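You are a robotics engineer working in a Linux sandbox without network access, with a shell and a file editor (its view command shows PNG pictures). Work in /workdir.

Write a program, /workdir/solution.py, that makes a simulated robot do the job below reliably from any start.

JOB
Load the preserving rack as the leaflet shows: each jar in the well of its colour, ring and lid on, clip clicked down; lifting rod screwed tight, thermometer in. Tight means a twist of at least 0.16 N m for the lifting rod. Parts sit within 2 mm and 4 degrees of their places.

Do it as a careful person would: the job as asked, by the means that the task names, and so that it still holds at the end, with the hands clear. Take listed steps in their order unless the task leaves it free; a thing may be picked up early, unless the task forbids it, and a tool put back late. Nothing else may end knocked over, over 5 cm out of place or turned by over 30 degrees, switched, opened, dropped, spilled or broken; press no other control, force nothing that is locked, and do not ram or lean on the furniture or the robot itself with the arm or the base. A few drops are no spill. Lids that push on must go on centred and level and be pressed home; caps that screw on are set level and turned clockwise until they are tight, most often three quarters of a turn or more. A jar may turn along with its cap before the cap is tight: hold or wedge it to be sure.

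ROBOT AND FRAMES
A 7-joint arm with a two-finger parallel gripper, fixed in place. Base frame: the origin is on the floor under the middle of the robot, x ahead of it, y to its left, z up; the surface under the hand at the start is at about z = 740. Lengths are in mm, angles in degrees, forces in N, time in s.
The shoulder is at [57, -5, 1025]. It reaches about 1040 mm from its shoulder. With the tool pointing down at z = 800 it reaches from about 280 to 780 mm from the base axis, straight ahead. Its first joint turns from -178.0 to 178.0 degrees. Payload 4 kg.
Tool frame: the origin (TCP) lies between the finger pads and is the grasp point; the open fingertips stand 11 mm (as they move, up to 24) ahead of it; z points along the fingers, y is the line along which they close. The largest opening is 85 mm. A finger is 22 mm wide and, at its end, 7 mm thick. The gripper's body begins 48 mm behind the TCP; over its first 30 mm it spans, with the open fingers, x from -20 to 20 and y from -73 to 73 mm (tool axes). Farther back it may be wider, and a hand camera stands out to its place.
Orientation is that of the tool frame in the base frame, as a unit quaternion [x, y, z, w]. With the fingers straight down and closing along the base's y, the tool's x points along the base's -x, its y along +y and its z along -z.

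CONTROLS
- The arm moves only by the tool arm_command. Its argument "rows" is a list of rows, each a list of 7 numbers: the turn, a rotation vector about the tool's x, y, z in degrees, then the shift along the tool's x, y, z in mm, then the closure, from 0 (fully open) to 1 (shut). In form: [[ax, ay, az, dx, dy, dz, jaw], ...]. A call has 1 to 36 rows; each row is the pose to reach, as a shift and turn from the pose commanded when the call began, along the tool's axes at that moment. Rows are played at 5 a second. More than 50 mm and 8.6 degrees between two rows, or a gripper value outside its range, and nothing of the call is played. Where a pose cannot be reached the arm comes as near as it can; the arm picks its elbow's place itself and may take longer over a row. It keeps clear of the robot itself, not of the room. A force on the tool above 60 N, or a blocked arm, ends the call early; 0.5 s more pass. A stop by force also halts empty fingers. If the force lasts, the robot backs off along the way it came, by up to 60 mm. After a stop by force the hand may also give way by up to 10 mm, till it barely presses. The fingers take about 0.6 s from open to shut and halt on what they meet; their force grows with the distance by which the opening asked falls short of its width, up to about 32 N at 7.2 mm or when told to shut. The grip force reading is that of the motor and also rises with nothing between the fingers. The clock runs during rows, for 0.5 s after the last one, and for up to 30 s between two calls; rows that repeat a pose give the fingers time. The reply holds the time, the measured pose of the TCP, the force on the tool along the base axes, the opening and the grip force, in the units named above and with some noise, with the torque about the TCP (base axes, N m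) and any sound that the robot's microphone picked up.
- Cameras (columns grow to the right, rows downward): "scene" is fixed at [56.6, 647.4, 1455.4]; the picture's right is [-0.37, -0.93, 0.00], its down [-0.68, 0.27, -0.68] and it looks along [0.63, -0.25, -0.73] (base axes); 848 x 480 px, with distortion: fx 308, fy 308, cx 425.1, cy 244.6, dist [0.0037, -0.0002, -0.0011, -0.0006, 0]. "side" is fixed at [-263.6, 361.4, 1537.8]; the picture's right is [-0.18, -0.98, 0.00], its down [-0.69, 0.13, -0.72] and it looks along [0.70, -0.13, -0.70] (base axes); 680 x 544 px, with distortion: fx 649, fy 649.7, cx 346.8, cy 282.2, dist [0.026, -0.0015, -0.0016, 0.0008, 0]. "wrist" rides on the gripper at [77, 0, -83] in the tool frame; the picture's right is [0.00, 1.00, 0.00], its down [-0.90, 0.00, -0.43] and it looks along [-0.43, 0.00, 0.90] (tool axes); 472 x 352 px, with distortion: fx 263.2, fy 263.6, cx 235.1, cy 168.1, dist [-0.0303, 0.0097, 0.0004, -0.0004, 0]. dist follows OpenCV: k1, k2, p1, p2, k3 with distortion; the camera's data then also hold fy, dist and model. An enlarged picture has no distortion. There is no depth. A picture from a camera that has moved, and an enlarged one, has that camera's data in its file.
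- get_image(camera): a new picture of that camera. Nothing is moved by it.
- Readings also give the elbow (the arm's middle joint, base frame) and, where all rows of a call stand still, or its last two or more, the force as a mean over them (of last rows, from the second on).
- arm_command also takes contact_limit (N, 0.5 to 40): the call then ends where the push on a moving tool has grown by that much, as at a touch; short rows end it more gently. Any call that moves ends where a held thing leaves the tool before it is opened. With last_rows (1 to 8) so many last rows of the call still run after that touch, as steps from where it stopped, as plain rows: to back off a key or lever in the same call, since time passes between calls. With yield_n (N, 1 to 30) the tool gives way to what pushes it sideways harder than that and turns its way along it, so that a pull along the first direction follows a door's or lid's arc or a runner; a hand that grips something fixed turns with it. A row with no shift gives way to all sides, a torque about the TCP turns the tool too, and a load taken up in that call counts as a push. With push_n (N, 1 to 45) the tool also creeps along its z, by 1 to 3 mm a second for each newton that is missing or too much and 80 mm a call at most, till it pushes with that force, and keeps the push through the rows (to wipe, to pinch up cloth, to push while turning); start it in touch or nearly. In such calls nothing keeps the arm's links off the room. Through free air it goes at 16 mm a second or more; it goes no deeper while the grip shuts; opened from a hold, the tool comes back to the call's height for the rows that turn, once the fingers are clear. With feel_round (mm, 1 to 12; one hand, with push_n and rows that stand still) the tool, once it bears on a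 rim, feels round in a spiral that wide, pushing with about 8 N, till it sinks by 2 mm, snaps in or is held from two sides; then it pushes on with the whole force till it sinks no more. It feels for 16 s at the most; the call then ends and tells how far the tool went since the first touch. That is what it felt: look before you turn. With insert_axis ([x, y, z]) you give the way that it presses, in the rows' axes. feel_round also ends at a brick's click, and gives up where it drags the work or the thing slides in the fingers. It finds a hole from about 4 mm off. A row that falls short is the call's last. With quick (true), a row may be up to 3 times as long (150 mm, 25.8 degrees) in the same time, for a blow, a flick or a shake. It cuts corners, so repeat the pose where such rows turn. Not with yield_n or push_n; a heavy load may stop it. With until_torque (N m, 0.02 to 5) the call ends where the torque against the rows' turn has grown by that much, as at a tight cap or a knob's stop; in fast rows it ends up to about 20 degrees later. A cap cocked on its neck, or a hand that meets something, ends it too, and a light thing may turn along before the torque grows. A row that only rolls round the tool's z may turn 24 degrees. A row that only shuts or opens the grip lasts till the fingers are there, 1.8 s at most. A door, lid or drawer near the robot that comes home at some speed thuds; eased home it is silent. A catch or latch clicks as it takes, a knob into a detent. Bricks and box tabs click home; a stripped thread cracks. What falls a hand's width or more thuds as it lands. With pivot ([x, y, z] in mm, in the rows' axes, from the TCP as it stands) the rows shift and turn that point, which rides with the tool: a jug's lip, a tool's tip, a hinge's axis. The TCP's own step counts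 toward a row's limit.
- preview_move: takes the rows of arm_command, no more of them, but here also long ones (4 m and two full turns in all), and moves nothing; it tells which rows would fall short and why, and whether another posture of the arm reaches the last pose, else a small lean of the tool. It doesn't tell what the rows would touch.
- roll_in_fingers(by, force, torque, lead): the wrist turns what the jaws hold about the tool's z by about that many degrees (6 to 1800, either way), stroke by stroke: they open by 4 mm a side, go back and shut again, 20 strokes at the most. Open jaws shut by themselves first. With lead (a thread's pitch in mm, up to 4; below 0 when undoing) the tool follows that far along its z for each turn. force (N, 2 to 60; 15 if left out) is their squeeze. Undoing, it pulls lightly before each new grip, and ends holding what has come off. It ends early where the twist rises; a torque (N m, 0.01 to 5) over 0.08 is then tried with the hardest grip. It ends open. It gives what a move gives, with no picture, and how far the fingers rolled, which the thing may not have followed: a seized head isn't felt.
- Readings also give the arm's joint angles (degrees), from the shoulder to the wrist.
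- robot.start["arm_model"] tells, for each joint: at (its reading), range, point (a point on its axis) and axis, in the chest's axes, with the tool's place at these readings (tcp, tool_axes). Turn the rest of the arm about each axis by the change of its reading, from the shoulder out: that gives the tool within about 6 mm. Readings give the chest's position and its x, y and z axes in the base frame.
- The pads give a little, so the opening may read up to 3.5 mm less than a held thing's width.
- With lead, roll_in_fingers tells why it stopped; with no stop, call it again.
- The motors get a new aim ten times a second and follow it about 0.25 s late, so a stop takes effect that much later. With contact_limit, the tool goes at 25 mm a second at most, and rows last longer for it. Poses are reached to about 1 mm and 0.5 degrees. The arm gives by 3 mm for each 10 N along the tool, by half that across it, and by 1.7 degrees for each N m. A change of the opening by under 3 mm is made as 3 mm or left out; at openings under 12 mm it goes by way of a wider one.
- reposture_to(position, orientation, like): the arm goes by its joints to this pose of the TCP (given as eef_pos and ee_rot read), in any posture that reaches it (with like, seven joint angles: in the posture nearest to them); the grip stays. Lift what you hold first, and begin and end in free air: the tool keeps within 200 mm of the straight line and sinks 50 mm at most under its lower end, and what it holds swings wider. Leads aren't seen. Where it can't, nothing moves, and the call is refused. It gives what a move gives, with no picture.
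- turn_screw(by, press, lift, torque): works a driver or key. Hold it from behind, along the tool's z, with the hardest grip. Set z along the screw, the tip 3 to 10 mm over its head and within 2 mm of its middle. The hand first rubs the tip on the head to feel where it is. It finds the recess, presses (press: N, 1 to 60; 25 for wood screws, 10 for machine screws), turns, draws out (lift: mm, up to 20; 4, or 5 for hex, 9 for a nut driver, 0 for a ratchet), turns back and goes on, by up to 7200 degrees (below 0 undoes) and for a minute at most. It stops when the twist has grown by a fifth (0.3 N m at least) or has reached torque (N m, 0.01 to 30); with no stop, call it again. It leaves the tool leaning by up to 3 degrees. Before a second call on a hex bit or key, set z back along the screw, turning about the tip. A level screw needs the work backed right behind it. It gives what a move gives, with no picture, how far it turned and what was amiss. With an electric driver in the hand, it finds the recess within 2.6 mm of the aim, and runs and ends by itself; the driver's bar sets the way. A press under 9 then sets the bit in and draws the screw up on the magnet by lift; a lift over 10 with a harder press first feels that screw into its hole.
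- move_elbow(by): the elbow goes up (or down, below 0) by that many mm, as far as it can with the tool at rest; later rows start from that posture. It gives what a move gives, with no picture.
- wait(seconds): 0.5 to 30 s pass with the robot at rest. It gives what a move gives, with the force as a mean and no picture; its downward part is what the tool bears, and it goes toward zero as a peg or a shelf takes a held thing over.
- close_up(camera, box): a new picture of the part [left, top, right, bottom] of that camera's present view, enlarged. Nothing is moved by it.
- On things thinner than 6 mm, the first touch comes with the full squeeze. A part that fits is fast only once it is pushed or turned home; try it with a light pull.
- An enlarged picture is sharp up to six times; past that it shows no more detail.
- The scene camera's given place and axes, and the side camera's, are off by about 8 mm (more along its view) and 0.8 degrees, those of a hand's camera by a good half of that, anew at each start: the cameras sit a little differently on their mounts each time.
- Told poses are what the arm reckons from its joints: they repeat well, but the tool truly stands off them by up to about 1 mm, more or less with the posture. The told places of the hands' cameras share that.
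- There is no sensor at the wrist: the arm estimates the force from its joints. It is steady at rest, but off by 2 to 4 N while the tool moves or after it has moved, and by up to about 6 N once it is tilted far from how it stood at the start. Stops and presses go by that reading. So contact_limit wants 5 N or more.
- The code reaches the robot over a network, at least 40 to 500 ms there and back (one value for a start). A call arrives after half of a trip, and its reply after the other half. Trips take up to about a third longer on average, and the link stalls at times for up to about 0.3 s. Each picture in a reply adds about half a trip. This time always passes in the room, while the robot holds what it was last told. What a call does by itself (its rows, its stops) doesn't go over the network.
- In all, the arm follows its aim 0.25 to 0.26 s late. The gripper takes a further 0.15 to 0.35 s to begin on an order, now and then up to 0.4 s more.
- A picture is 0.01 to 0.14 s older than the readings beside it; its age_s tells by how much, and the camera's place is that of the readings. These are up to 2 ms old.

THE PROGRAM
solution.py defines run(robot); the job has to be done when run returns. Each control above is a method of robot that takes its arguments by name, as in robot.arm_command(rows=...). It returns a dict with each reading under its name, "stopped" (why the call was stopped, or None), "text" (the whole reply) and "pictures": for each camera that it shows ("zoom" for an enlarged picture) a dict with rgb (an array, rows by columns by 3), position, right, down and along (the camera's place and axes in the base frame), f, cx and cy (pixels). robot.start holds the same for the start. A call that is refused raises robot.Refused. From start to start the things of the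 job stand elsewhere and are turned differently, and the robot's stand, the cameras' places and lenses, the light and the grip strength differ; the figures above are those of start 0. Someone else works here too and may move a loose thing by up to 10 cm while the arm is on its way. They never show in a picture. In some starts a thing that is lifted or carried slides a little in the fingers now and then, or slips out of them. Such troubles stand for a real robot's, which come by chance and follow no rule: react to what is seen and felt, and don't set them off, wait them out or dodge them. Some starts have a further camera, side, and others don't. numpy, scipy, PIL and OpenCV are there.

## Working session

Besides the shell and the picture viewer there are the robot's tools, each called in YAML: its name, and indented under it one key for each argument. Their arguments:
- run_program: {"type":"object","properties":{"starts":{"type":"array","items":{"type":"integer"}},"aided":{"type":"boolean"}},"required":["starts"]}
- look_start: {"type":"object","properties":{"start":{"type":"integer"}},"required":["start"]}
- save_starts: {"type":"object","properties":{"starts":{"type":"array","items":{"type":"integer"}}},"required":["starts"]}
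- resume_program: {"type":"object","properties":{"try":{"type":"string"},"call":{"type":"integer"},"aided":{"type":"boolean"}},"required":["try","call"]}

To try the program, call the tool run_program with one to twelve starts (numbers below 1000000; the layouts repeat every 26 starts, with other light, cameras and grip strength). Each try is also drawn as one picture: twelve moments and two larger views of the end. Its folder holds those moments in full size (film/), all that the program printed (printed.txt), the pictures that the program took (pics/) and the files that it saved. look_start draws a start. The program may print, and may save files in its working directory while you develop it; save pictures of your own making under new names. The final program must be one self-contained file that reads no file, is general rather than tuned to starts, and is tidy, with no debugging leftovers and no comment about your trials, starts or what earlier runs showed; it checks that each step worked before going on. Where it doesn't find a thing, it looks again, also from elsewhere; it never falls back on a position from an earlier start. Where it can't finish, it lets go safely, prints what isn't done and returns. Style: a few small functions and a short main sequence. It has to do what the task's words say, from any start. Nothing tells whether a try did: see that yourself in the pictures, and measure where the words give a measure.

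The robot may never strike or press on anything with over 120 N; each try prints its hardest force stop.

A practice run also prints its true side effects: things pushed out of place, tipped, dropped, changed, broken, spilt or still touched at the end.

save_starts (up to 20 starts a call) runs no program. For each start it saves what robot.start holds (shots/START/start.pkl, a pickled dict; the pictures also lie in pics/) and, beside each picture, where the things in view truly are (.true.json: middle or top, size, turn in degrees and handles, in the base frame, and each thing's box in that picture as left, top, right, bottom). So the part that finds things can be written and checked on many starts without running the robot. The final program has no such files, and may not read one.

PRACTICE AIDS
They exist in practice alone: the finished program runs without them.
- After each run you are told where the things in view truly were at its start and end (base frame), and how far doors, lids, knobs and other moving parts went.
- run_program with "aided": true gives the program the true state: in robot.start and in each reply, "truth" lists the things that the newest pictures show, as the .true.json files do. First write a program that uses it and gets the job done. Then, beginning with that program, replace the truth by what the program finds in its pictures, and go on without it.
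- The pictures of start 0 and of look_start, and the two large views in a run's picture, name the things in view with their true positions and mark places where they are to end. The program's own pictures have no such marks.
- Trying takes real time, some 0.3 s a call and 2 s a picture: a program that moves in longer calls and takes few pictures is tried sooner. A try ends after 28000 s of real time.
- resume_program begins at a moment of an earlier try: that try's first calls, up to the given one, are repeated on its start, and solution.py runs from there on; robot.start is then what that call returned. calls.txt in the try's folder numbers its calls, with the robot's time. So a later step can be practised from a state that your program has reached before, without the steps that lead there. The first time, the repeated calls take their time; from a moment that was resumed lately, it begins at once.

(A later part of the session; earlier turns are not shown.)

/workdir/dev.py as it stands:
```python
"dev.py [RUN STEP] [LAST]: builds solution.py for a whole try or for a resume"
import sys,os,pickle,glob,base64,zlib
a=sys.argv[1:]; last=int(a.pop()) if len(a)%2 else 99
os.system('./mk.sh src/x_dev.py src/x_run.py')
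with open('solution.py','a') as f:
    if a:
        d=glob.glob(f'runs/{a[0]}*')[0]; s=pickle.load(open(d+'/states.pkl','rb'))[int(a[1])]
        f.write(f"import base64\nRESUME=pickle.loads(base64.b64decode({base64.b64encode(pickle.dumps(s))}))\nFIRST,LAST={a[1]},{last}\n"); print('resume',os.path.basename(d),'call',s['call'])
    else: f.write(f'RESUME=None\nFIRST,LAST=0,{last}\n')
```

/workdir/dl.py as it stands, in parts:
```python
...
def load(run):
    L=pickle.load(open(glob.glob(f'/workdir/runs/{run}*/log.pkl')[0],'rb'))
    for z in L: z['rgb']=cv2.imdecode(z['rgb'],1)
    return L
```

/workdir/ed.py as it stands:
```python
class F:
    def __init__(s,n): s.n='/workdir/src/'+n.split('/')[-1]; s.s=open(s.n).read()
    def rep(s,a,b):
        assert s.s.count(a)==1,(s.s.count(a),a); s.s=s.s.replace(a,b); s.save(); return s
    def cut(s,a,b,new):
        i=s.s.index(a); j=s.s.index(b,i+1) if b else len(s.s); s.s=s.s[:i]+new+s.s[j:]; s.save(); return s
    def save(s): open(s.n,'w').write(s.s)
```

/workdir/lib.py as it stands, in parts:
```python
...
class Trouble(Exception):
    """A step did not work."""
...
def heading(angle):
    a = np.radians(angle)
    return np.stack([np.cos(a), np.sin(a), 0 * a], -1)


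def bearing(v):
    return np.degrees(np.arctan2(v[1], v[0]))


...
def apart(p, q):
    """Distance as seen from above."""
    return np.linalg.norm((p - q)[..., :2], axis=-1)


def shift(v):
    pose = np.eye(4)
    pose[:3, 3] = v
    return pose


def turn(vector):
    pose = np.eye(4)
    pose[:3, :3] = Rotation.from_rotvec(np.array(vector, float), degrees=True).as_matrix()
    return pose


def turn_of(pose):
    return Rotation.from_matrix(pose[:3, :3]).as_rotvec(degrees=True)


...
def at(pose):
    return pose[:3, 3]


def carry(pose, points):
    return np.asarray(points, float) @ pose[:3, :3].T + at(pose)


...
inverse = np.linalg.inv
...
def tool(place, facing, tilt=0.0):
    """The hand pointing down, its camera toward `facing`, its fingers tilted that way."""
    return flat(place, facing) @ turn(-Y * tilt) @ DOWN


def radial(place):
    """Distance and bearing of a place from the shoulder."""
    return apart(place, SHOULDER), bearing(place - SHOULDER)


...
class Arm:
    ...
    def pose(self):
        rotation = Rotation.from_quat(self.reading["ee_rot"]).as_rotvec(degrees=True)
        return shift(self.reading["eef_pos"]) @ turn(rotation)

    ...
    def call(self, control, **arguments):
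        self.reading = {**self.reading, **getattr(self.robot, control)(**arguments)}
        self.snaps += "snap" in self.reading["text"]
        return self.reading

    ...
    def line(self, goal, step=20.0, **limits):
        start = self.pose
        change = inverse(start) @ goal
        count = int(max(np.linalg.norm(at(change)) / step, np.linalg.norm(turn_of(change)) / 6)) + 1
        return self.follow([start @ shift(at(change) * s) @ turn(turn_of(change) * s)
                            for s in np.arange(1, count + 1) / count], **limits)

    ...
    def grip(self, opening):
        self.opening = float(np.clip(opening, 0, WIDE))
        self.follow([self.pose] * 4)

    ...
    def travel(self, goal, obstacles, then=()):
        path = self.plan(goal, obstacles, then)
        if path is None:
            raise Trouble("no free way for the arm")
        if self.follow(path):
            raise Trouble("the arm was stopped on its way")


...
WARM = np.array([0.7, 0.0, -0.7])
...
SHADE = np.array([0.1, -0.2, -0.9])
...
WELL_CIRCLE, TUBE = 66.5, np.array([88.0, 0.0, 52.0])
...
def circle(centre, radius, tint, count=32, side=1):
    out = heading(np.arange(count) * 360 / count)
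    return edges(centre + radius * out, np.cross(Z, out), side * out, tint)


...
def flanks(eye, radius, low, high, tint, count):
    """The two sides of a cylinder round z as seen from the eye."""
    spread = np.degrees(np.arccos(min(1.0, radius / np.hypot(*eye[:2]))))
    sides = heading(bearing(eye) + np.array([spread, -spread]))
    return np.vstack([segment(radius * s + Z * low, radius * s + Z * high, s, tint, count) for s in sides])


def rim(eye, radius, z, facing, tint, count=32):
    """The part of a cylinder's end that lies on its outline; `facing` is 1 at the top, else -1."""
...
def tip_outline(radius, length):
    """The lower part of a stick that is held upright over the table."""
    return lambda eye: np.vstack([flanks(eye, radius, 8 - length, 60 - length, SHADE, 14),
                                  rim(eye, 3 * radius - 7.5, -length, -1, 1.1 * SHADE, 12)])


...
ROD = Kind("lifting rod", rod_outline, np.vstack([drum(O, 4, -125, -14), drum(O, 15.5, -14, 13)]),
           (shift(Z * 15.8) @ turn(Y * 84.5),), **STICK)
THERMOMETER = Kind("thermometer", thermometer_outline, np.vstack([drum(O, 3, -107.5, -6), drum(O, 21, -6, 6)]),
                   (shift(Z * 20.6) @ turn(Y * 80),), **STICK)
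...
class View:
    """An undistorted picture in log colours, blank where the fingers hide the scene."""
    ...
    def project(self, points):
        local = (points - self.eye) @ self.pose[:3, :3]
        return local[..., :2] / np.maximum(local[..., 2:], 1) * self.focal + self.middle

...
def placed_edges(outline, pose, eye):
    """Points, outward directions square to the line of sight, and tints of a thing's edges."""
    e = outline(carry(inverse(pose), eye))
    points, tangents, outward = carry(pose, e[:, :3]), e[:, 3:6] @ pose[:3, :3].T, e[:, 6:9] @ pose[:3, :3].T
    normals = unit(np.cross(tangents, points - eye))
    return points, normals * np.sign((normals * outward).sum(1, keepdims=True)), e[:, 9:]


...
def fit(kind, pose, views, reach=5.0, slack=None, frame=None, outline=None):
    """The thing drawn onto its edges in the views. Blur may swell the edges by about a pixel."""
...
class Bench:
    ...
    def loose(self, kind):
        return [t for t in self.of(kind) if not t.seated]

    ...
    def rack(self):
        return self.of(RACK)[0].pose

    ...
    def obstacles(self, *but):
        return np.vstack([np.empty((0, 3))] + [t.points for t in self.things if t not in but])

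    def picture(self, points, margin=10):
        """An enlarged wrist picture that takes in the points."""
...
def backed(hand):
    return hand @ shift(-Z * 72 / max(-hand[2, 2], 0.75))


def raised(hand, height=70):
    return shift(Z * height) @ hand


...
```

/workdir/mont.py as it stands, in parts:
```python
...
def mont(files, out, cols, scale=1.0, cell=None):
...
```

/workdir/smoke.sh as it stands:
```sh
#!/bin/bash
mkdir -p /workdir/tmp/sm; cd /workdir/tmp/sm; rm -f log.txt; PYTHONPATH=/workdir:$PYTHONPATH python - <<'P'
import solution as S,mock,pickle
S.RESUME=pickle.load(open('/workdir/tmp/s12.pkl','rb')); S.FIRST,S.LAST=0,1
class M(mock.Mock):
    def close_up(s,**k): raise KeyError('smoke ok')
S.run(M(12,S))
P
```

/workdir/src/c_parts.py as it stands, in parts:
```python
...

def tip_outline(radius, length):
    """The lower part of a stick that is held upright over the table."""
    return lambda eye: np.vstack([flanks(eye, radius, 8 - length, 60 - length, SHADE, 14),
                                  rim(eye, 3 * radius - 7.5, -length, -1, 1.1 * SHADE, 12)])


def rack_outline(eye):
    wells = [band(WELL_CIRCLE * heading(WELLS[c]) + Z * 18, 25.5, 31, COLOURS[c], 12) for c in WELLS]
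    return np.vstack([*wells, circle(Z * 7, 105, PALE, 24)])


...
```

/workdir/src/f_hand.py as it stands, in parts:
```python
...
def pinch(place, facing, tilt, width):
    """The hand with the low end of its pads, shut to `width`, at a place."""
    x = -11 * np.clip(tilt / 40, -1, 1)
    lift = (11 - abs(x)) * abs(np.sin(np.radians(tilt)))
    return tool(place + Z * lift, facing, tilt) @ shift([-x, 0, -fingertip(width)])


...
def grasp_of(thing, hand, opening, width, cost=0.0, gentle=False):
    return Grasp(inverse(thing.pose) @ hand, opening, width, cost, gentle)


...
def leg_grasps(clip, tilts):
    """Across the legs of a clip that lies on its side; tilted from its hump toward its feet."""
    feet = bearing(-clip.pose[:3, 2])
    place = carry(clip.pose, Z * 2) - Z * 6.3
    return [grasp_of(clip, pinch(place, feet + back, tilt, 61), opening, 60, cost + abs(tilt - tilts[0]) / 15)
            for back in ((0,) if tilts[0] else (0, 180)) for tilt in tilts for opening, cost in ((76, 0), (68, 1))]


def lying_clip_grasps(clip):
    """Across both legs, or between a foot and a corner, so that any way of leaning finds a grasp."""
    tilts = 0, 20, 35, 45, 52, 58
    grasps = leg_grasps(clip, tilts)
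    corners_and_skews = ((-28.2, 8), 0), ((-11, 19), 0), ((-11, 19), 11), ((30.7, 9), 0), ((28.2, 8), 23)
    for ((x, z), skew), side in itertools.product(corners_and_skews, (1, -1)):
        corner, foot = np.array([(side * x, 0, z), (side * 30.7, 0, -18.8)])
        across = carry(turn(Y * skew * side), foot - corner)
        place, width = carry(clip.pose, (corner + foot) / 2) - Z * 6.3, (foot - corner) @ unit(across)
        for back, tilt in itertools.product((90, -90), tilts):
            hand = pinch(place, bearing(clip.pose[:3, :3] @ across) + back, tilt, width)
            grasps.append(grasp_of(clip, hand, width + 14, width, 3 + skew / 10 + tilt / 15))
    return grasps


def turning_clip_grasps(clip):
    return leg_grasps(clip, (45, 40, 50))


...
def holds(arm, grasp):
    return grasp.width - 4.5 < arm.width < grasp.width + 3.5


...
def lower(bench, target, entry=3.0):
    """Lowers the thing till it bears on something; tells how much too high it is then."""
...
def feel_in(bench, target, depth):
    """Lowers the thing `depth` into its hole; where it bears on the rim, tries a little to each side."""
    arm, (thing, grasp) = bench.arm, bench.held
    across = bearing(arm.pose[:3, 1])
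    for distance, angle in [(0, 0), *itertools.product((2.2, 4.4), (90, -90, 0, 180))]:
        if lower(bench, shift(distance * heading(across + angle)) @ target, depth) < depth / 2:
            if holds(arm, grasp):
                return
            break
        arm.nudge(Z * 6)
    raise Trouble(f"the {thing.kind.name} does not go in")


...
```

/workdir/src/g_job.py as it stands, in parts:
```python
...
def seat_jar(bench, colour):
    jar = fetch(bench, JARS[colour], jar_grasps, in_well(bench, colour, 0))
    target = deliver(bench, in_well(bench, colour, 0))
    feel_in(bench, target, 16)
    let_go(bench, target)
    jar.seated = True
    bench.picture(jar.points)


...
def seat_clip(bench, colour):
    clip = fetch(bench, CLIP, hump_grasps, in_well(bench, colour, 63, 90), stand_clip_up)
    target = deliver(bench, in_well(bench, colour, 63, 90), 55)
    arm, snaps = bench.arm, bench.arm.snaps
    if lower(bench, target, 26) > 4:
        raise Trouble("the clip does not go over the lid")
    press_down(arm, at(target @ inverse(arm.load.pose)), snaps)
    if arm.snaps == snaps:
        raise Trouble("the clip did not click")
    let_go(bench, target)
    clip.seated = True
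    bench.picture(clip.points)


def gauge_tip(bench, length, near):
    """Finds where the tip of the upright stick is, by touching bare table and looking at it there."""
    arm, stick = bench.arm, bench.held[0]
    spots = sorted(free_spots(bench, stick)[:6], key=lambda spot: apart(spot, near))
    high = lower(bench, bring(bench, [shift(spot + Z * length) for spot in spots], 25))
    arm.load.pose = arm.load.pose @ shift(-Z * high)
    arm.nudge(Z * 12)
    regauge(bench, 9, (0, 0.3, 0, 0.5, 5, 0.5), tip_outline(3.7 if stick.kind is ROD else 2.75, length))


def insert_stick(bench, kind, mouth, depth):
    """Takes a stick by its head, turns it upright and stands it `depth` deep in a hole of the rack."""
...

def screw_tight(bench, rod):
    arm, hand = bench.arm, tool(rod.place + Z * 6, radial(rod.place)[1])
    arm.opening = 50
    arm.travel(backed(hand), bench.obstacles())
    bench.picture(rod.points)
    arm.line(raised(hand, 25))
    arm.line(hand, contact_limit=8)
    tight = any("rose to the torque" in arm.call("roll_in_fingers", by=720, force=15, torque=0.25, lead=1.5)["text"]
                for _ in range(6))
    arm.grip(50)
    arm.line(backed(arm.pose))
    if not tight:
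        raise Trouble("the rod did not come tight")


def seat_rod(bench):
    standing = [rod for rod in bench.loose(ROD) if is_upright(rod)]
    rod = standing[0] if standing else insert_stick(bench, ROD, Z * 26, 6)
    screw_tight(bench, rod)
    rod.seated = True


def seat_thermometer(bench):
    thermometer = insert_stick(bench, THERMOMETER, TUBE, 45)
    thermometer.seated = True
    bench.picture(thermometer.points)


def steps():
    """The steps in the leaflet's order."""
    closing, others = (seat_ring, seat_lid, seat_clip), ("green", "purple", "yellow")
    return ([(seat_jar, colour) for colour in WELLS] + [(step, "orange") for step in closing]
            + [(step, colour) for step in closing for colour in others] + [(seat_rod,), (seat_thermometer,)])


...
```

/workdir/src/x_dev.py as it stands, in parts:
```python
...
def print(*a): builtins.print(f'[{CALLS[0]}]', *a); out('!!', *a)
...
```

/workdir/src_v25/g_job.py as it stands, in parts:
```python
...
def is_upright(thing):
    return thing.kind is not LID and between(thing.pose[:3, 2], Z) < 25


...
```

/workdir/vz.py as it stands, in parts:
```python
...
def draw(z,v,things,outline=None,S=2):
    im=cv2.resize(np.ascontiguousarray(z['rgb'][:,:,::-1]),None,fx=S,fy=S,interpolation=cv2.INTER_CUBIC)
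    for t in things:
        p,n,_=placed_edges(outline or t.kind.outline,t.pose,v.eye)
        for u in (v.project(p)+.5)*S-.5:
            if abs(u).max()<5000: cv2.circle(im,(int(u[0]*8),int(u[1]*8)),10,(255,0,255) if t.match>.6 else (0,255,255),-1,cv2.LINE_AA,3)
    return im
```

View /workdir/tmp/m.png

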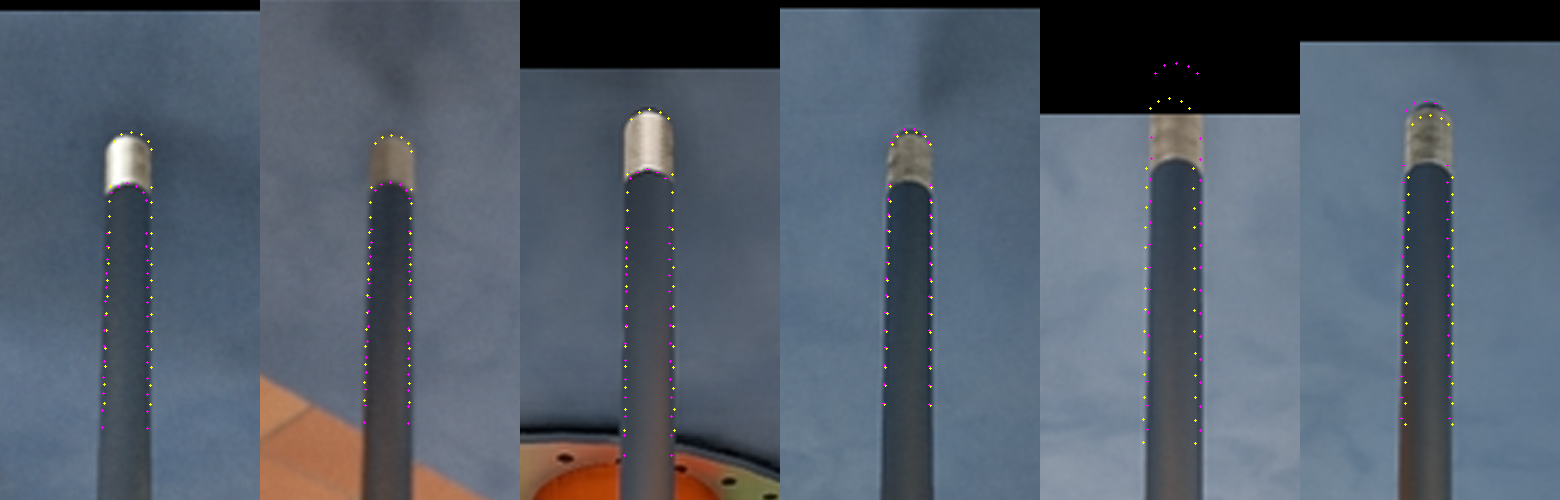

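```bash
cd /workdir; cat > t14.py <<'P'
import sys,glob; from vz import *; from dl import *; import lib
def rod_tip(zb):
    return lambda eye: np.vstack([flanks(eye,3.7,zb+2,-65,SHADE,12),rim(eye,3.7,zb,-1,-WARM,16),flanks(eye,3.7,-123,zb-1,WARM,4),rim(eye,3.5,-125,-1,WARM,16)])
ims=[]
for d in sorted(glob.glob('runs/030_*')+glob.glob('runs/027_*')):
  r=d[5:]
  for i,z in enumerate(load(r)):
    if z['name']=='regauge' and z['fits'][0][0]!='ring':
        v=View(z,z['tool'],z['width'],z['correction']); n,p0,p1,m=z['fits'][0]
        if n=='lifting rod':
            fr=z['tool']@shift(Z*15); res=[]
            for zb in (-112,-114,-116):
                t=fit(ROD,p0,[v],9,(0,.3,0,.5,5,.5),fr,rod_tip(zb)); res.append(f'{t.match:.2f} {turn_of(inverse(fr)@t.pose@inverse(p0)@fr)[1]:.1f}')
            # each edge alone
            a=fit(ROD,p0,[v],12,(0,.3,0,.5,5,.5),fr,lambda e:rod_tip(-114)(e)[rod_tip(-114)(e)[:,9]<.5]); b=fit(ROD,p0,[v],4,(0,.3,0,.5,5,.5),fr,lambda e:rod_tip(-114)(e)[rod_tip(-114)(e)[:,9]>.5])
            print(r,i,res,[f'{t.match:.2f} {turn_of(inverse(fr)@t.pose@inverse(p0)@fr)[1]:.1f}' for t in (a,b)])
        else:
          k=3; c=v.project(carry(p0,np.array([[0,0,-85.]])))[0]; print(r,i,n,m)
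          im=cv2.warpAffine(np.ascontiguousarray(z['rgb'][:,:,::-1]),np.array([[k,0,130-k*c[0]],[0,k,250-k*c[1]]]),(260,500),flags=cv2.INTER_CUBIC)
          for p,col in ((p0,(0,255,255)),(p1,(255,0,255))):
            for q in v.project(placed_edges(tip_outline(2.75,107.5),p,v.eye)[0]): cv2.circle(im,tuple(np.int32((q-c)*k+[130,250])),1,col,-1)
          ims.append(im)
mont(ims,'tmp/m.png',6,1)
P
python t14.py;  for s in 030_start4 030_start9 027_start2 027_start7; do echo "== $s"; awk '/STEP 17/{f=1} f{print; n++} ' runs/$s/log.txt | cut -c1-170 | grep -v preview | tail -9 | grep -E 'lower|regauge'; done
```

```text
027_start2 154 ['0.86 1.0', '0.91 0.6', '0.00 0.7'] ['0.93 0.2', '0.83 0.9']
027_start2 159 thermometer 0.04632138733367653
027_start7 164 ['0.82 0.4', '0.79 0.1', '0.00 0.2'] ['0.90 -0.3', '0.78 0.4']
027_start7 168 thermometer 0.045019450984910156
030_start0 172 ['0.81 -0.2', '0.00 -0.1', '0.00 -0.0'] ['0.75 -1.2', '0.72 0.0']
030_start1 138 ['0.85 0.1', '0.00 0.2', '0.00 0.2'] ['0.84 -0.8', '0.90 0.3']
030_start1 169 ['0.88 -1.5', '0.00 -1.5', '0.00 -1.4'] ['0.90 -2.4', '0.89 -1.3']
030_start10 138 ['0.85 0.1', '0.00 0.2', '0.00 0.2'] ['0.84 -0.8', '0.90 0.3']
030_start10 169 ['0.88 -1.5', '0.00 -1.5', '0.00 -1.4'] ['0.90 -2.4', '0.89 -1.3']
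030_start3 98 ['0.69 0.1', '0.00 -0.2', '0.00 0.0'] ['0.76 -0.9', '0.61 0.2']
030_start4 158 ['0.83 -0.1', '0.54 -0.3', '0.00 -0.2'] ['0.89 -0.9', '0.83 -0.1']
030_start4 163 thermometer 0.98453351775089
030_start6 143 ['0.85 -0.1', '0.56 -0.4', '0.00 -0.3'] ['0.91 -0.9', '0.83 -0.1']
030_start8 99 ['0.83 -0.0', '0.00 -0.1', '0.00 0.0'] ['0.79 -1.1', '0.94 0.1']
030_start9 108 ['0.77 0.4', '0.74 -0.6', '0.69 -1.5'] ['0.92 -0.6', '0.32 3.3']
030_start9 113 thermometer 0.9260173199713472
== 030_start4
[823]   lower [ 600.    6.  856.   22.  -27. -142.] err [0.3 0.4 0. ] [ 0.2 -0.  -0. ]
[825]   regauge #163 thermometer m 0.98 d [ 0. -0.  0.] [ 0.   1.2 -0. ] [660.3  71.7 859.7] yaw 29.8 tilt 1.3 TRUE [659.0, 71.0, 808.0] yaw 124.0 tilt 0 z [752.0, 865.0]
[832]   lower [617.  31. 863. -36.   0.  89.] err [0.1 0.1 0.3] [-0.1  0.1  0.1]
== 030_start9
[633]   lower [ 503.  -42.  857.   33.  -11. -108.] err [ 0.1 -0.5  0.6] [-0.  -0.3 -0.1]
[635]   regauge #113 thermometer m 0.93 d [-0.   0.2 -0. ] [-0.5  0.9  0.4] [ 438.9 -333.6  858.8] yaw 30.1 tilt 0.8 TRUE [438.0, -334.0, 808.0] yaw 132.0 tilt 0 z [751.0
[641]   lower [538. -15. 864.  35.   8. -76.] err [ 0.  -0.1 -0.1] [-0.3 -0.1 -0.4]
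== 027_start2
[794]   regauge #159 thermometer m 0.05 d [-0.2 -0.   0. ] [ 0.2 -7.2 -0.1] [629.8 105.3 866.5] yaw 59.6 tilt 7.3 TRUE [630.0, 106.0, 815.0] yaw 161.0 tilt 0 z [759.0, 87
[800]   lower [584.  33. 862.  34.   6. -79.] err [ 1.1 -0.   0.6] [-0.1 -0.1  0.3]
== 027_start7
[812]   regauge #168 thermometer m 0.05 d [-0.3  0.  -0. ] [  0.  -11.9  -0. ] [ 471.4 -293.   867.6] yaw -89.8 tilt 11.9 TRUE [472.0, -292.0, 816.0] yaw 1.0 tilt 0 z [75
[818]   lower [467. -10. 862.  30.  16. -63.] err [-0.5  1.1  0.6] [0.3 0.2 0.2]
```

View /workdir/tmp/m.png

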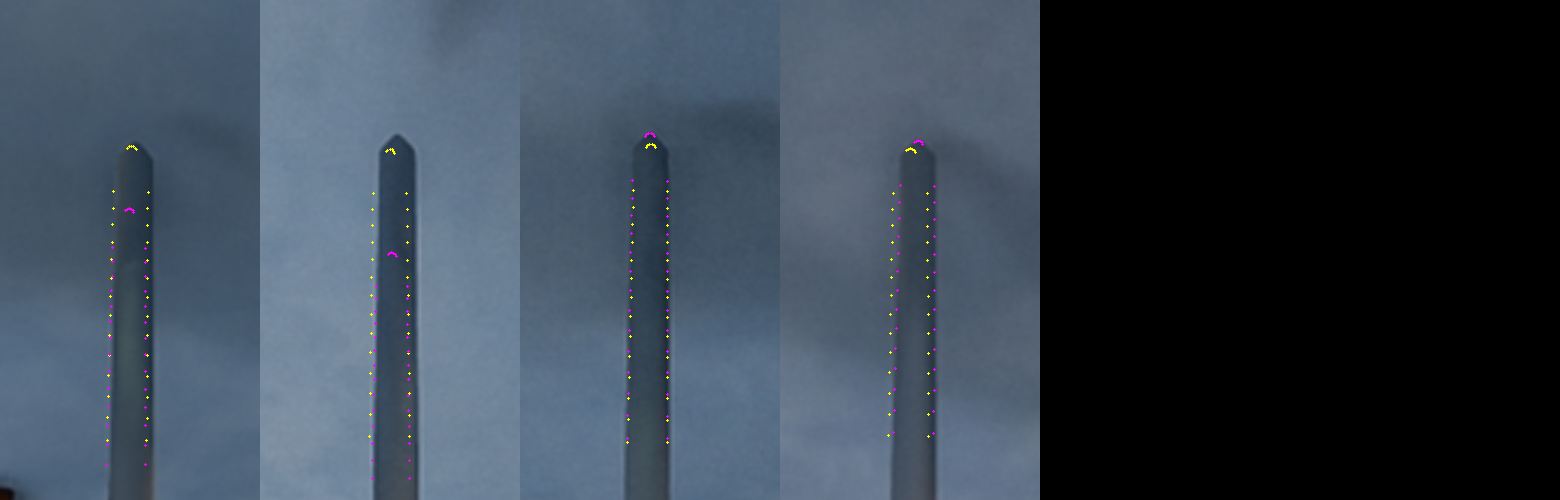

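```bash
cd /workdir; python - <<'P'
from ed import F
f=F('c_parts.py')
f.cut('def tip_outline(','def rack_outline(','''def rod_tip(eye):
    """Held upright over the table, the rod shows its dark shaft and its brass thread."""
    return np.vstack([flanks(eye, 3.7, -110, -65, SHADE, 12), rim(eye, 3.7, -112, -1, -WARM, 16),
                      flanks(eye, 3.7, -123, -113, WARM, 4), rim(eye, 3.5, -125, -1, WARM, 16)])


def thermometer_tip(eye):
    return np.vstack([flanks(eye, 2.75, -100, -48, SHADE, 14), rim(eye, 1.2, -108.5, -1, 1.1 * SHADE, 12)])


''')
f=F('g_job.py')
f.rep("tip_outline(3.7 if stick.kind is ROD else 2.75, length))","rod_tip if stick.kind is ROD else thermometer_tip)")
f=F('f_hand.py')
f.rep('''        if lower(bench, shift(distance * heading(across + angle)) @ target, depth) < depth / 2:
            if holds(arm, grasp):
                return
''','''        high = lower(bench, shift(distance * heading(across + angle)) @ target, depth)
        if high < depth / 2:
            if high > -4.5 and holds(arm, grasp):
                return
''')
P
python dev.py; cat > t14.py <<'P'
import sys,glob; from vz import *; from dl import *; import lib
for d in sorted(glob.glob('runs/030_*')+glob.glob('runs/027_*')):
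  for i,z in enumerate(load(d[5:])):
    if z['name']=='regauge' and z['fits'][0][0]!='ring':
        v=View(z,z['tool'],z['width'],z['correction']); n,p0,p1,m=z['fits'][0]; fr=z['tool']@shift(Z*15); res=[]
        for e in (0,-3,3):
            q=fr@turn(Y*e)@inverse(fr)@p0
            t=fit(ROD,q,[v],9,(0,.3,0,.5,5,.5),fr,rod_tip if 'rod' in n else thermometer_tip); res.append(f'{t.match:.2f} {turn_of(inverse(fr)@t.pose@inverse(p0)@fr)[1]:.1f}')
        print(d,n,res)
P
python t14.py; for x in "0 570" "0 651" "10 497" "4 138" "4 614" "6 501" "0 138"; do set -- $x; echo "== $x"; grep -B7 "^\[$2\] !!" runs/030_start$1/log.txt | grep -v preview| cut -c1-200 | tail -6; done
```

```text
runs/027_start2 lifting rod ['0.86 1.0', '0.86 1.0', '0.86 1.0']
runs/027_start2 thermometer ['0.96 -0.4', '0.96 -0.4', '0.96 -0.4']
runs/027_start7 lifting rod ['0.82 0.4', '0.82 0.4', '0.82 0.4']
runs/027_start7 thermometer ['1.00 0.9', '1.00 0.9', '1.00 0.9']
runs/030_start0 lifting rod ['0.81 -0.2', '0.81 -0.2', '0.81 -0.2']
runs/030_start1 lifting rod ['0.85 0.1', '0.85 0.1', '0.85 0.1']
runs/030_start1 lifting rod ['0.88 -1.5', '0.88 -1.5', '0.88 -1.5']
runs/030_start10 lifting rod ['0.85 0.1', '0.85 0.1', '0.85 0.1']
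runs/030_start10 lifting rod ['0.88 -1.5', '0.88 -1.5', '0.88 -1.5']
runs/030_start3 lifting rod ['0.69 0.1', '0.69 0.1', '0.69 0.1']
runs/030_start4 lifting rod ['0.83 -0.1', '0.83 -0.1', '0.83 -0.1']
runs/030_start4 thermometer ['0.99 0.4', '0.99 0.4', '0.99 0.4']
runs/030_start6 lifting rod ['0.85 -0.1', '0.85 -0.1', '0.85 -0.1']
runs/030_start8 lifting rod ['0.83 -0.0', '0.83 -0.0', '0.83 -0.0']
runs/030_start9 lifting rod ['0.77 0.4', '0.76 0.4', '0.76 0.4']
runs/030_start9 thermometer ['0.92 0.2', '0.91 0.1', '0.91 0.2']
== 0 570
[560]    arm_ [657.3, 94.9, 760.4] F [0.0, 0.5, 1.1] w 61.2 stopped in row 1: TOUCH  
[560]   lower [605.   9. 761.   0.  -0. -90.] err [-0.2 -0.2 -0.6] [-0.3 -0.1  0.2]
[562] approach clip polar [605.   9. 763.  45.   1.  91.] open 76 cost 0.0 t 439
[565]   look_again #116 clip m 0.82 d [ 0.5 -2.7  0. ] [0. 0. 0.] [657.8  94.5 748. ] yaw 9.3 tilt 90.0 
[570]    arm_ [659.2, 86.9, 828.0] F [-1.4, -0.9, 0.7] w 17.6 stopped in row 7: the held thing left the tool  
[570] !! seat_clip: the clip did not come up
== 0 651
[641] approach clip polar [620.  13. 763.  42. -17.  68.] open 76 cost 0.0 t 496
[644]   look_again #140 clip m 0.85 d [ 0.1 -1.   0. ] [-0.   0.  -0.2] [665.7 142.1 748. ] yaw -9.6 tilt 90.0 
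[644]   look_again #140 clip m 0.89 d [-0.   0.4  0. ] [0.  0.  0.1] [665.7 142.5 748. ] yaw -9.5 tilt 90.0 
[649]   width 60.8
[651]    arm_ [612.0, 75.4, 811.6] F [-0.4, 0.2, -0.2] w 17.6 stopped in row 33: the held thing left the tool  
[651] !! seat_clip: the clip did not arrive
== 10 497
[487]    arm_ [465.9, -342.3, 761.0] F [-0.6, -0.9, 0.5] w 61.3 stopped in row 1: TOUCH  
[487]   lower [530. -40. 761.   0.   0. -90.] err [ 0.9 -0.4  0.1] [-0.1 -0.4 -0. ]
[489] approach clip polar [531. -40. 763. -45.   1. -91.] open 76 cost 0.0 t 455
[492]   look_again #98 clip m 0.94 d [-0.5 -2.7  0. ] [-0.  -0.  -0.1] [ 466.8 -341.9  748. ] yaw 139.6 tilt 90.0 TRUE [466.0, -342.0, 748.0] yaw 139.0 tilt 90 z [740.0, 756.0]
[497]    arm_ [472.6, -336.0, 823.4] F [0.3, -1.3, -2.8] w 8.7 stopped in row 7: the held thing left the tool  
[497] !! seat_clip: the clip did not come up
== 4 138
[127]   lower [567.  34. 799.   0.   0. -19.] err [0.1 0.2 0.2] [ 0.2  0.1 -0.3]
[130] STEP 1 seat_jar green
[130] approach green jar polar [342.  36. 792.   0.   0.  -6.] open 74 cost 0.0 t 209
[133]   look_again #40 green jar m 0.71 d [1.  0.5 0. ] [0. 0. 0.] [339.  199.8 740. ] yaw 0.0 tilt 0.0 TRUE [337.0, 200.0, 772.0] yaw 13.0 tilt 0 z [740.0, 804.0]
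[133]   look_again #40 green jar m 0.72 d [-0.2 -0.1  0. ] [0. 0. 0.] [338.8 199.7 740. ] yaw 0.0 tilt 0.0 
[138] !! seat_jar: the fingers missed the green jar
== 4 614
[602]    arm_ [532.3, 313.9, 845.1] F [-2.0, -1.4, 18.7] w 16.0  heard: snap 
[606] STEP 15 seat_clip yellow
[606] approach clip polar [925.  19. 766.   3. -45.   3.] open 38.77663256794433 cost 8.3 t 515
[609]   look_again #125 clip m 0.80 d [-1.4  0.8  0. ] [ 0.  -0.  -0.3] [972.6 314.5 748. ] yaw -175.6 tilt 90.0 
[609]   look_again #125 clip m 0.87 d [ 0.4 -0.2  0. ] [ 0. -0. -0.] [972.2 314.6 748. ] yaw -175.6 tilt 90.0 
[614] !! seat_clip: the fingers missed the clip
== 6 501
[489]    arm_ [601.6, 385.0, 845.2] F [-1.7, -1.3, 20.0] w 16.0  heard: snap 
[493] STEP 15 seat_clip yellow
[493] approach clip polar [960.  24. 764.  22. -54.  22.] open 38.77663256794433 cost 9.2 t 401
[496]   look_again #93 clip m 0.77 d [0.8 0.4 0. ] [ 0.   0.  -0.1] [930.4 374.  748. ] yaw -116.6 tilt 90.0 
[496]   look_again #93 clip m 0.83 d [-0.1 -0.1  0. ] [-0.   0.   0.1] [930.4 374.2 748. ] yaw -116.4 tilt 90.0 
[501] !! seat_clip: the fingers missed the clip
== 0 138
[132]    arm_ [581.4, 386.8, 798.8] F [-1.4, 0.5, 1.6] w 52.4 stopped in row 2: TOUCH  
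[132]   lower [649.  37. 799.  -0.  -0. -22.] err [ 0.3  0.5 -0.1] [0.1 0.4 0.3]
[135] STEP 2 seat_jar orange
[135] approach orange jar polar [466.  52. 792.   0.   0.  -7.] open 74 cost 0.0 t 180
[138]   look_again #39 orange jar m 0.01 d [-7.  -1.6  0. ] [0. 0. 0.] [340.8 364.6 740. ] yaw 0.0 tilt 0.0 TRUE [295.0, 308.0, 772.0] yaw -109.0 tilt 0 z [740.0, 804.0]
[138] !! seat_jar: the orange jar is not where it should be
```

```bash
cd /workdir; for f in runs/0*/log.txt; do awk -v f=$f '/approach/{a=$0} /left the tool/{print f, $0; print "     ", a}' $f; done | cut -c1-170; echo; grep -c "approach" runs/0[23]*/log.txt | awk -F: '{s+=$2} END{print s}';  cat runs/0[23]*/log.txt | grep "approach" | awk '{print $3, $(NF-4)}' | sort | uniq -c | sort -rn | head -12; for x in "4 614" "6 501"; do set -- $x; echo "== $x"; sed -n "/^\[$2\] !!/,/STEP/p" runs/030_start$1/log.txt | grep -E 'approach|found clip|width|!!|look_again'| cut -c1-200 ; done
```

```text
runs/007_start0/log.txt go [423.5 436.5 772. ] err [-0.5  1.2  2.2] [ 0.  0. -0.] F [-0.5, 1.1, 0.7] w 58.4 0.4 stopped in row 5: the held thing left the tool; the comman
      
runs/009_start0/log.txt go [445.  544.  780.2] err [ 0.2  0.7 30.1] [-0.1  0.  -0. ] F [-1.2, -0.3, 0.0] w 4.0 0.1 stopped in row 2: the held thing left the tool; the com
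      
runs/009_start0/log.txt go [423.5 443.5 830. ] err [-0.5 -1.5 -8.1] [-0.  -0.   0.5] F [-1.1, -0.4, 0.2] w 43.2 0.0 stopped in row 2: the held thing left the tool; the co
      
runs/010_start0/log.txt go [486.4 348.5 840. ] err [ 0.5  0.7 -0.3] [ 0.   0.1 -0.1] F [0.4, 0.5, 0.9] w 0.0 24.4 stopped in row 2: the held thing left the tool; the comm
      
runs/011_start0/log.txt go [224. 386. 920.] err [-0.4 -0.3 -0.8] [ 0.1  0.2 -0. ] F [-0.3, -0.6, 0.0] w 44.4 0.0 stopped in row 3: the held thing left the tool; cmd is no
      
runs/025_start3/log.txt [222]    arm_ [525.2, 373.9, 781.7] F [-0.1, 0.9, 2.9] w 8.6 stopped in row 6: the held thing left the tool  
      
runs/025_start5/log.txt [257]    arm_ [337.9, 490.0, 781.2] F [-0.1, 0.9, 0.1] w 9.3 stopped in row 1: the held thing left the tool  
      
runs/027_start2/log.txt [620]    arm_ [593.8, 151.4, 910.5] F [0.9, 0.6, 1.2] w 0.0 stopped in row 8: the held thing left the tool heard: thud 
      [610] approach clip polar [555.   4. 794.  -0.  -0.   0.] open 32 cost 0.0 t 493
runs/030_start0/log.txt [570]    arm_ [659.2, 86.9, 828.0] F [-1.4, -0.9, 0.7] w 17.6 stopped in row 7: the held thing left the tool  
      [562] approach clip polar [605.   9. 763.  45.   1.  91.] open 76 cost 0.0 t 439
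runs/030_start0/log.txt [651]    arm_ [612.0, 75.4, 811.6] F [-0.4, 0.2, -0.2] w 17.6 stopped in row 33: the held thing left the tool  
      [641] approach clip polar [620.  13. 763.  42. -17.  68.] open 76 cost 0.0 t 496
runs/030_start10/log.txt [497]    arm_ [472.6, -336.0, 823.4] F [0.3, -1.3, -2.8] w 8.7 stopped in row 7: the held thing left the tool  
      [489] approach clip polar [531. -40. 763. -45.   1. -91.] open 76 cost 0.0 t 455

347
     58 clip 76
     47 ring 39
     46 ring 19
     42 clip 32
     41 lid 70
     20 lifting 47
     12 thermometer 54
     12 orange 74
     12 green 74
     11 yellow 74
     11 purple 74
      8 lifting 20
== 4 614
[614] !! seat_clip: the fingers missed the clip
[691]   found clip True 985,282:0.99
[691] approach clip polar [955.  17. 761.   6. -52.   7.] open 78.71050919286603 cost 6.5 t 579
[694]   look_again #151 clip m 0.73 d [-0.7 -1.8  0. ] [ 0.   0.  -0.3] [986.7 281.6 748. ] yaw 89.2 tilt 90.0 
[694]   look_again #151 clip m 0.72 d [0.  0.6 0. ] [-0.   0.  -0.1] [986.1 281.6 748. ] yaw 89.1 tilt 90.0 
[699]   width 66.4
[706] approach clip polar [630.   0. 762.  50.   1.  91.] open 76 cost 0.3 t 593
[709]   look_again #152 clip m 0.82 d [ 1.5 -1.9  0. ] [-0.   0.  -0.5] [691.6   9.  748. ] yaw 0.5 tilt 90.0 
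[714]   width 60.8
[721] approach clip polar [580.  -2. 794.   0.   0.  -0.] open 32 cost 0.0 t 602
[724]   look_again #153 clip m 0.99 d [1.2 0.1 0. ] [0.  0.  0.4] [640.4 -24.  759. ] yaw -2.0 tilt 0.0 
[729]   width 16.0
== 6 501
[501] !! seat_clip: the fingers missed the clip
[566]   found clip True 963,365:0.93
[566] approach clip polar [967.  22. 770.   0. -52.   0.] open 0 cost 2.1 t 451
[569]   look_again #115 clip m 0.86 d [-0.5 -1.   0. ] [-0.  -0.  -0.2] [961.8 364.6 748. ] yaw -43.0 tilt 90.0 
[569]   look_again #115 clip m 0.89 d [0.1 0.1 0. ] [0.  0.  0.1] [962.  364.6 748. ] yaw -42.9 tilt 90.0 
[641]   found clip True 888,321:0.96
[641] approach clip polar [882.  21. 763.  15. -37.  22.] open 76 cost 0.3 t 533
[644]   look_again #138 clip m 0.89 d [ 0.1 -0.4  0. ] [ 0.  -0.   0.2] [887.4 320.7 748. ] yaw -47.2 tilt 90.0 
[644]   look_again #138 clip m 0.86 d [-0.   0.1  0. ] [ 0. -0. -0.] [887.5 320.8 748. ] yaw -47.3 tilt 90.0 
[649]   width 61.2
[656] approach clip polar [530.  67. 794.   0.   0.  -0.] open 32 cost 0.0 t 545
[659]   look_again #139 clip m 0.97 d [ 0.7 -0.9  0. ] [0.  0.  0.1] [266.4 488.7 759. ] yaw 67.3 tilt 0.0 
[664]   width 16.0
```

```bash
cd /workdir; python - <<'P'
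from ed import F
f=F('f_hand.py')
f.cut('def lying_clip_grasps(','def turning_clip_grasps(','''def lying_clip_grasps(clip):
    """Across both legs, or between a foot and a corner on the other side."""
    tilts = 0, 20, 35, 45, 52, 58
    grasps = leg_grasps(clip, tilts)
    for (x, z), side, back, tilt in itertools.product(((28.2, 8), (11, 19)), (1, -1), (90, -90), tilts):
        corner, foot = carry(clip.pose, [(side * x, 0, z), (-side * 30.7, 0, -18.8)])
        width = apart(corner, foot)
        hand = pinch((corner + foot) / 2 - Z * 6.3, bearing(foot - corner) + back, tilt, width)
        grasps.append(grasp_of(clip, hand, width + 14, width + 1, 3 + tilt / 15))
    return grasps


''')
P
python dev.py; cat dl.py; cat > t14.py <<'P'
import sys,glob,pickle; from vz import *; from dl import *; import lib
ims=[]
for d in ('030_start3','030_start4','030_start9'):
  L=pickle.load(open(f'runs/{d}/log.pkl','rb')); L=load(d); S=pickle.load(open(f'runs/{d}/states.pkl','rb'))[16]; rack=[p for n,p,_ in S['things'] if n=='rack'][0]
  for nm,kind,pose in (('screw_tight',ROD,rack@shift(Z*(26+125-6))),('seat_thermometer',THERMOMETER,rack@shift(TUBE+Z*(107.5-45)))):
   for z in [z for z in L if z['name']==nm][:2]:
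        v=View(z,z['tool'],z['width'],z['correction']); t=fit(kind,pose,[v],5,(5,5,0,0,0,0)); print(d,nm,t.match,t.place-at(pose))
        ims.append(draw(z,v,[t],S=1.1))
mont(ims,'tmp/m.png',3,1)
P
python t14.py
```

```text
import pickle,cv2,glob,numpy as np
def load(run):
    L=pickle.load(open(glob.glob(f'/workdir/runs/{run}*/log.pkl')[0],'rb'))
    for z in L: z['rgb']=cv2.imdecode(z['rgb'],1)
    return L
030_start3 screw_tight 0.2852893917689434 [ 3.55  6.63 -0.  ]
030_start3 screw_tight 0.08371511622828444 [ 3.58  2.57 -0.  ]
030_start4 screw_tight 0.17749274991038597 [-2.51 -0.8   0.  ]
030_start4 seat_thermometer 0.15696639410597488 [-2.19  1.27  0.  ]
030_start9 screw_tight 0.19119365106116257 [-2.07 -0.32  0.  ]
030_start9 seat_thermometer 0.06527712357862682 [-3.06  3.42  0.  ]
```

View /workdir/tmp/m.png

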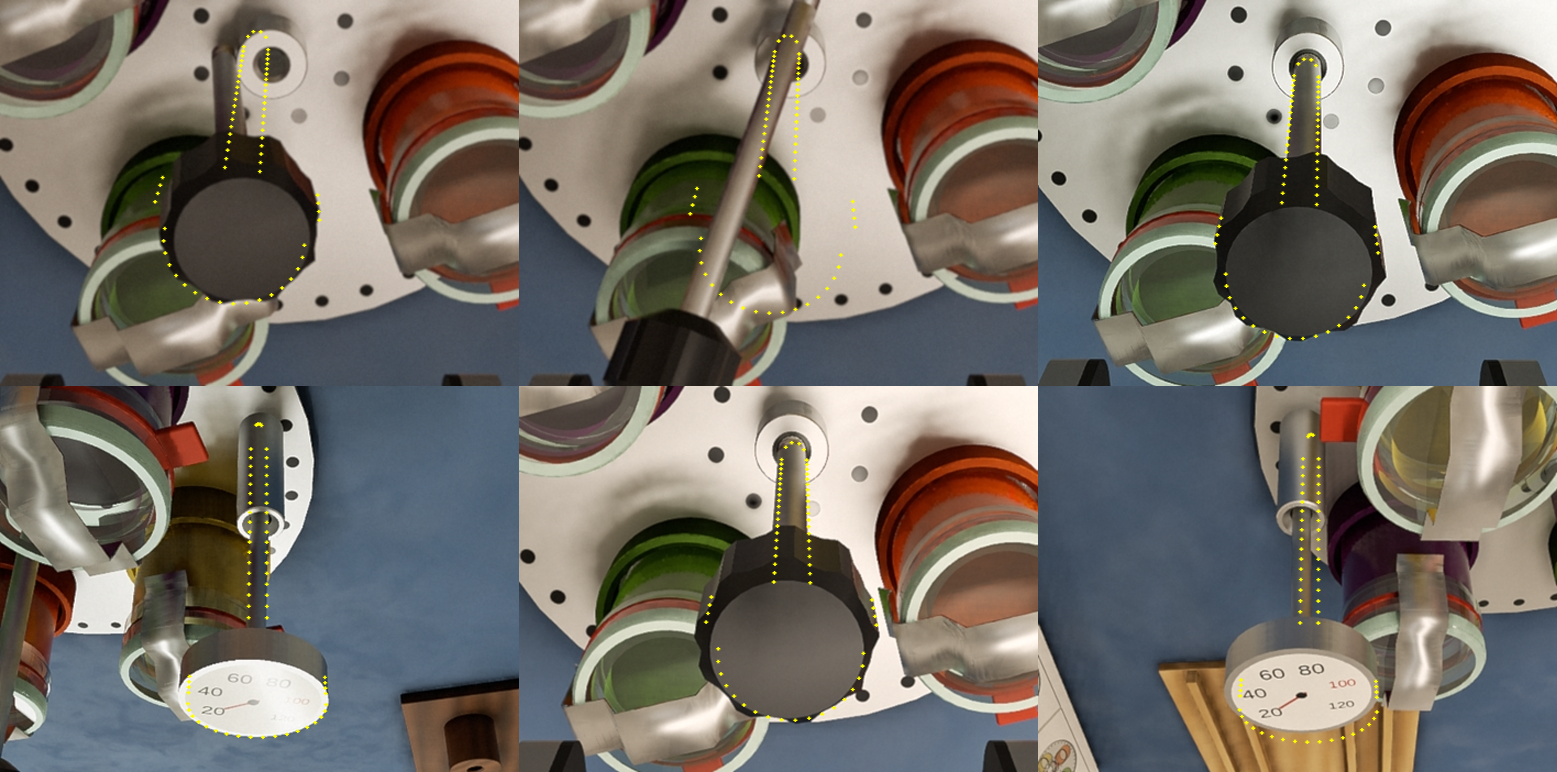

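```bash
cd /workdir; python - <<'P'
from ed import F
f=F('g_job.py')
f.rep("    jar.seated = True\n    bench.picture(jar.points)\n","    jar.seated = True\n")
f.rep("    clip.seated = True\n    bench.picture(clip.points)\n","    clip.seated = True\n")
f.cut('def screw_tight(','def steps(','''def screw_tight(bench, rod):
    arm, hand = bench.arm, tool(rod.place + Z * 6, radial(rod.place)[1])
    arm.opening = 50
    arm.travel(backed(hand), bench.obstacles())
    arm.line(raised(hand, 25))
    arm.line(hand, contact_limit=8)
    for _ in range(6):
        tight = "rose to the torque" in arm.call("roll_in_fingers", by=720, force=15, torque=0.25, lead=1.5)["text"]
        if tight or arm.width < 20:
            break
    if arm.width < 20:
        bench.things.remove(rod)
    arm.grip(50)
    arm.line(backed(arm.pose))
    if not tight:
        raise Trouble("the rod did not come tight")


def seat_rod(bench):
    standing = [rod for rod in bench.loose(ROD) if is_upright(rod)]
    rod = standing[0] if standing else insert_stick(bench, ROD, Z * 26, 6)
    screw_tight(bench, rod)
    rod.seated = True


def seat_thermometer(bench):
    insert_stick(bench, THERMOMETER, TUBE, 45).seated = True


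''')
P
python dev.py; ./smoke.sh; python t4.py 030_start0 030_start4 030_start6 030_start9
```

```text
[3] CRASH KeyError('smoke ok')
0 FAILS at 0 seat_jar the purple jar does not go in
4 FAILS at 0 seat_jar the purple jar does not go in
6 FAILS at 0 seat_jar the purple jar does not go in
9 FAILS at 0 seat_jar the purple jar does not go in
```

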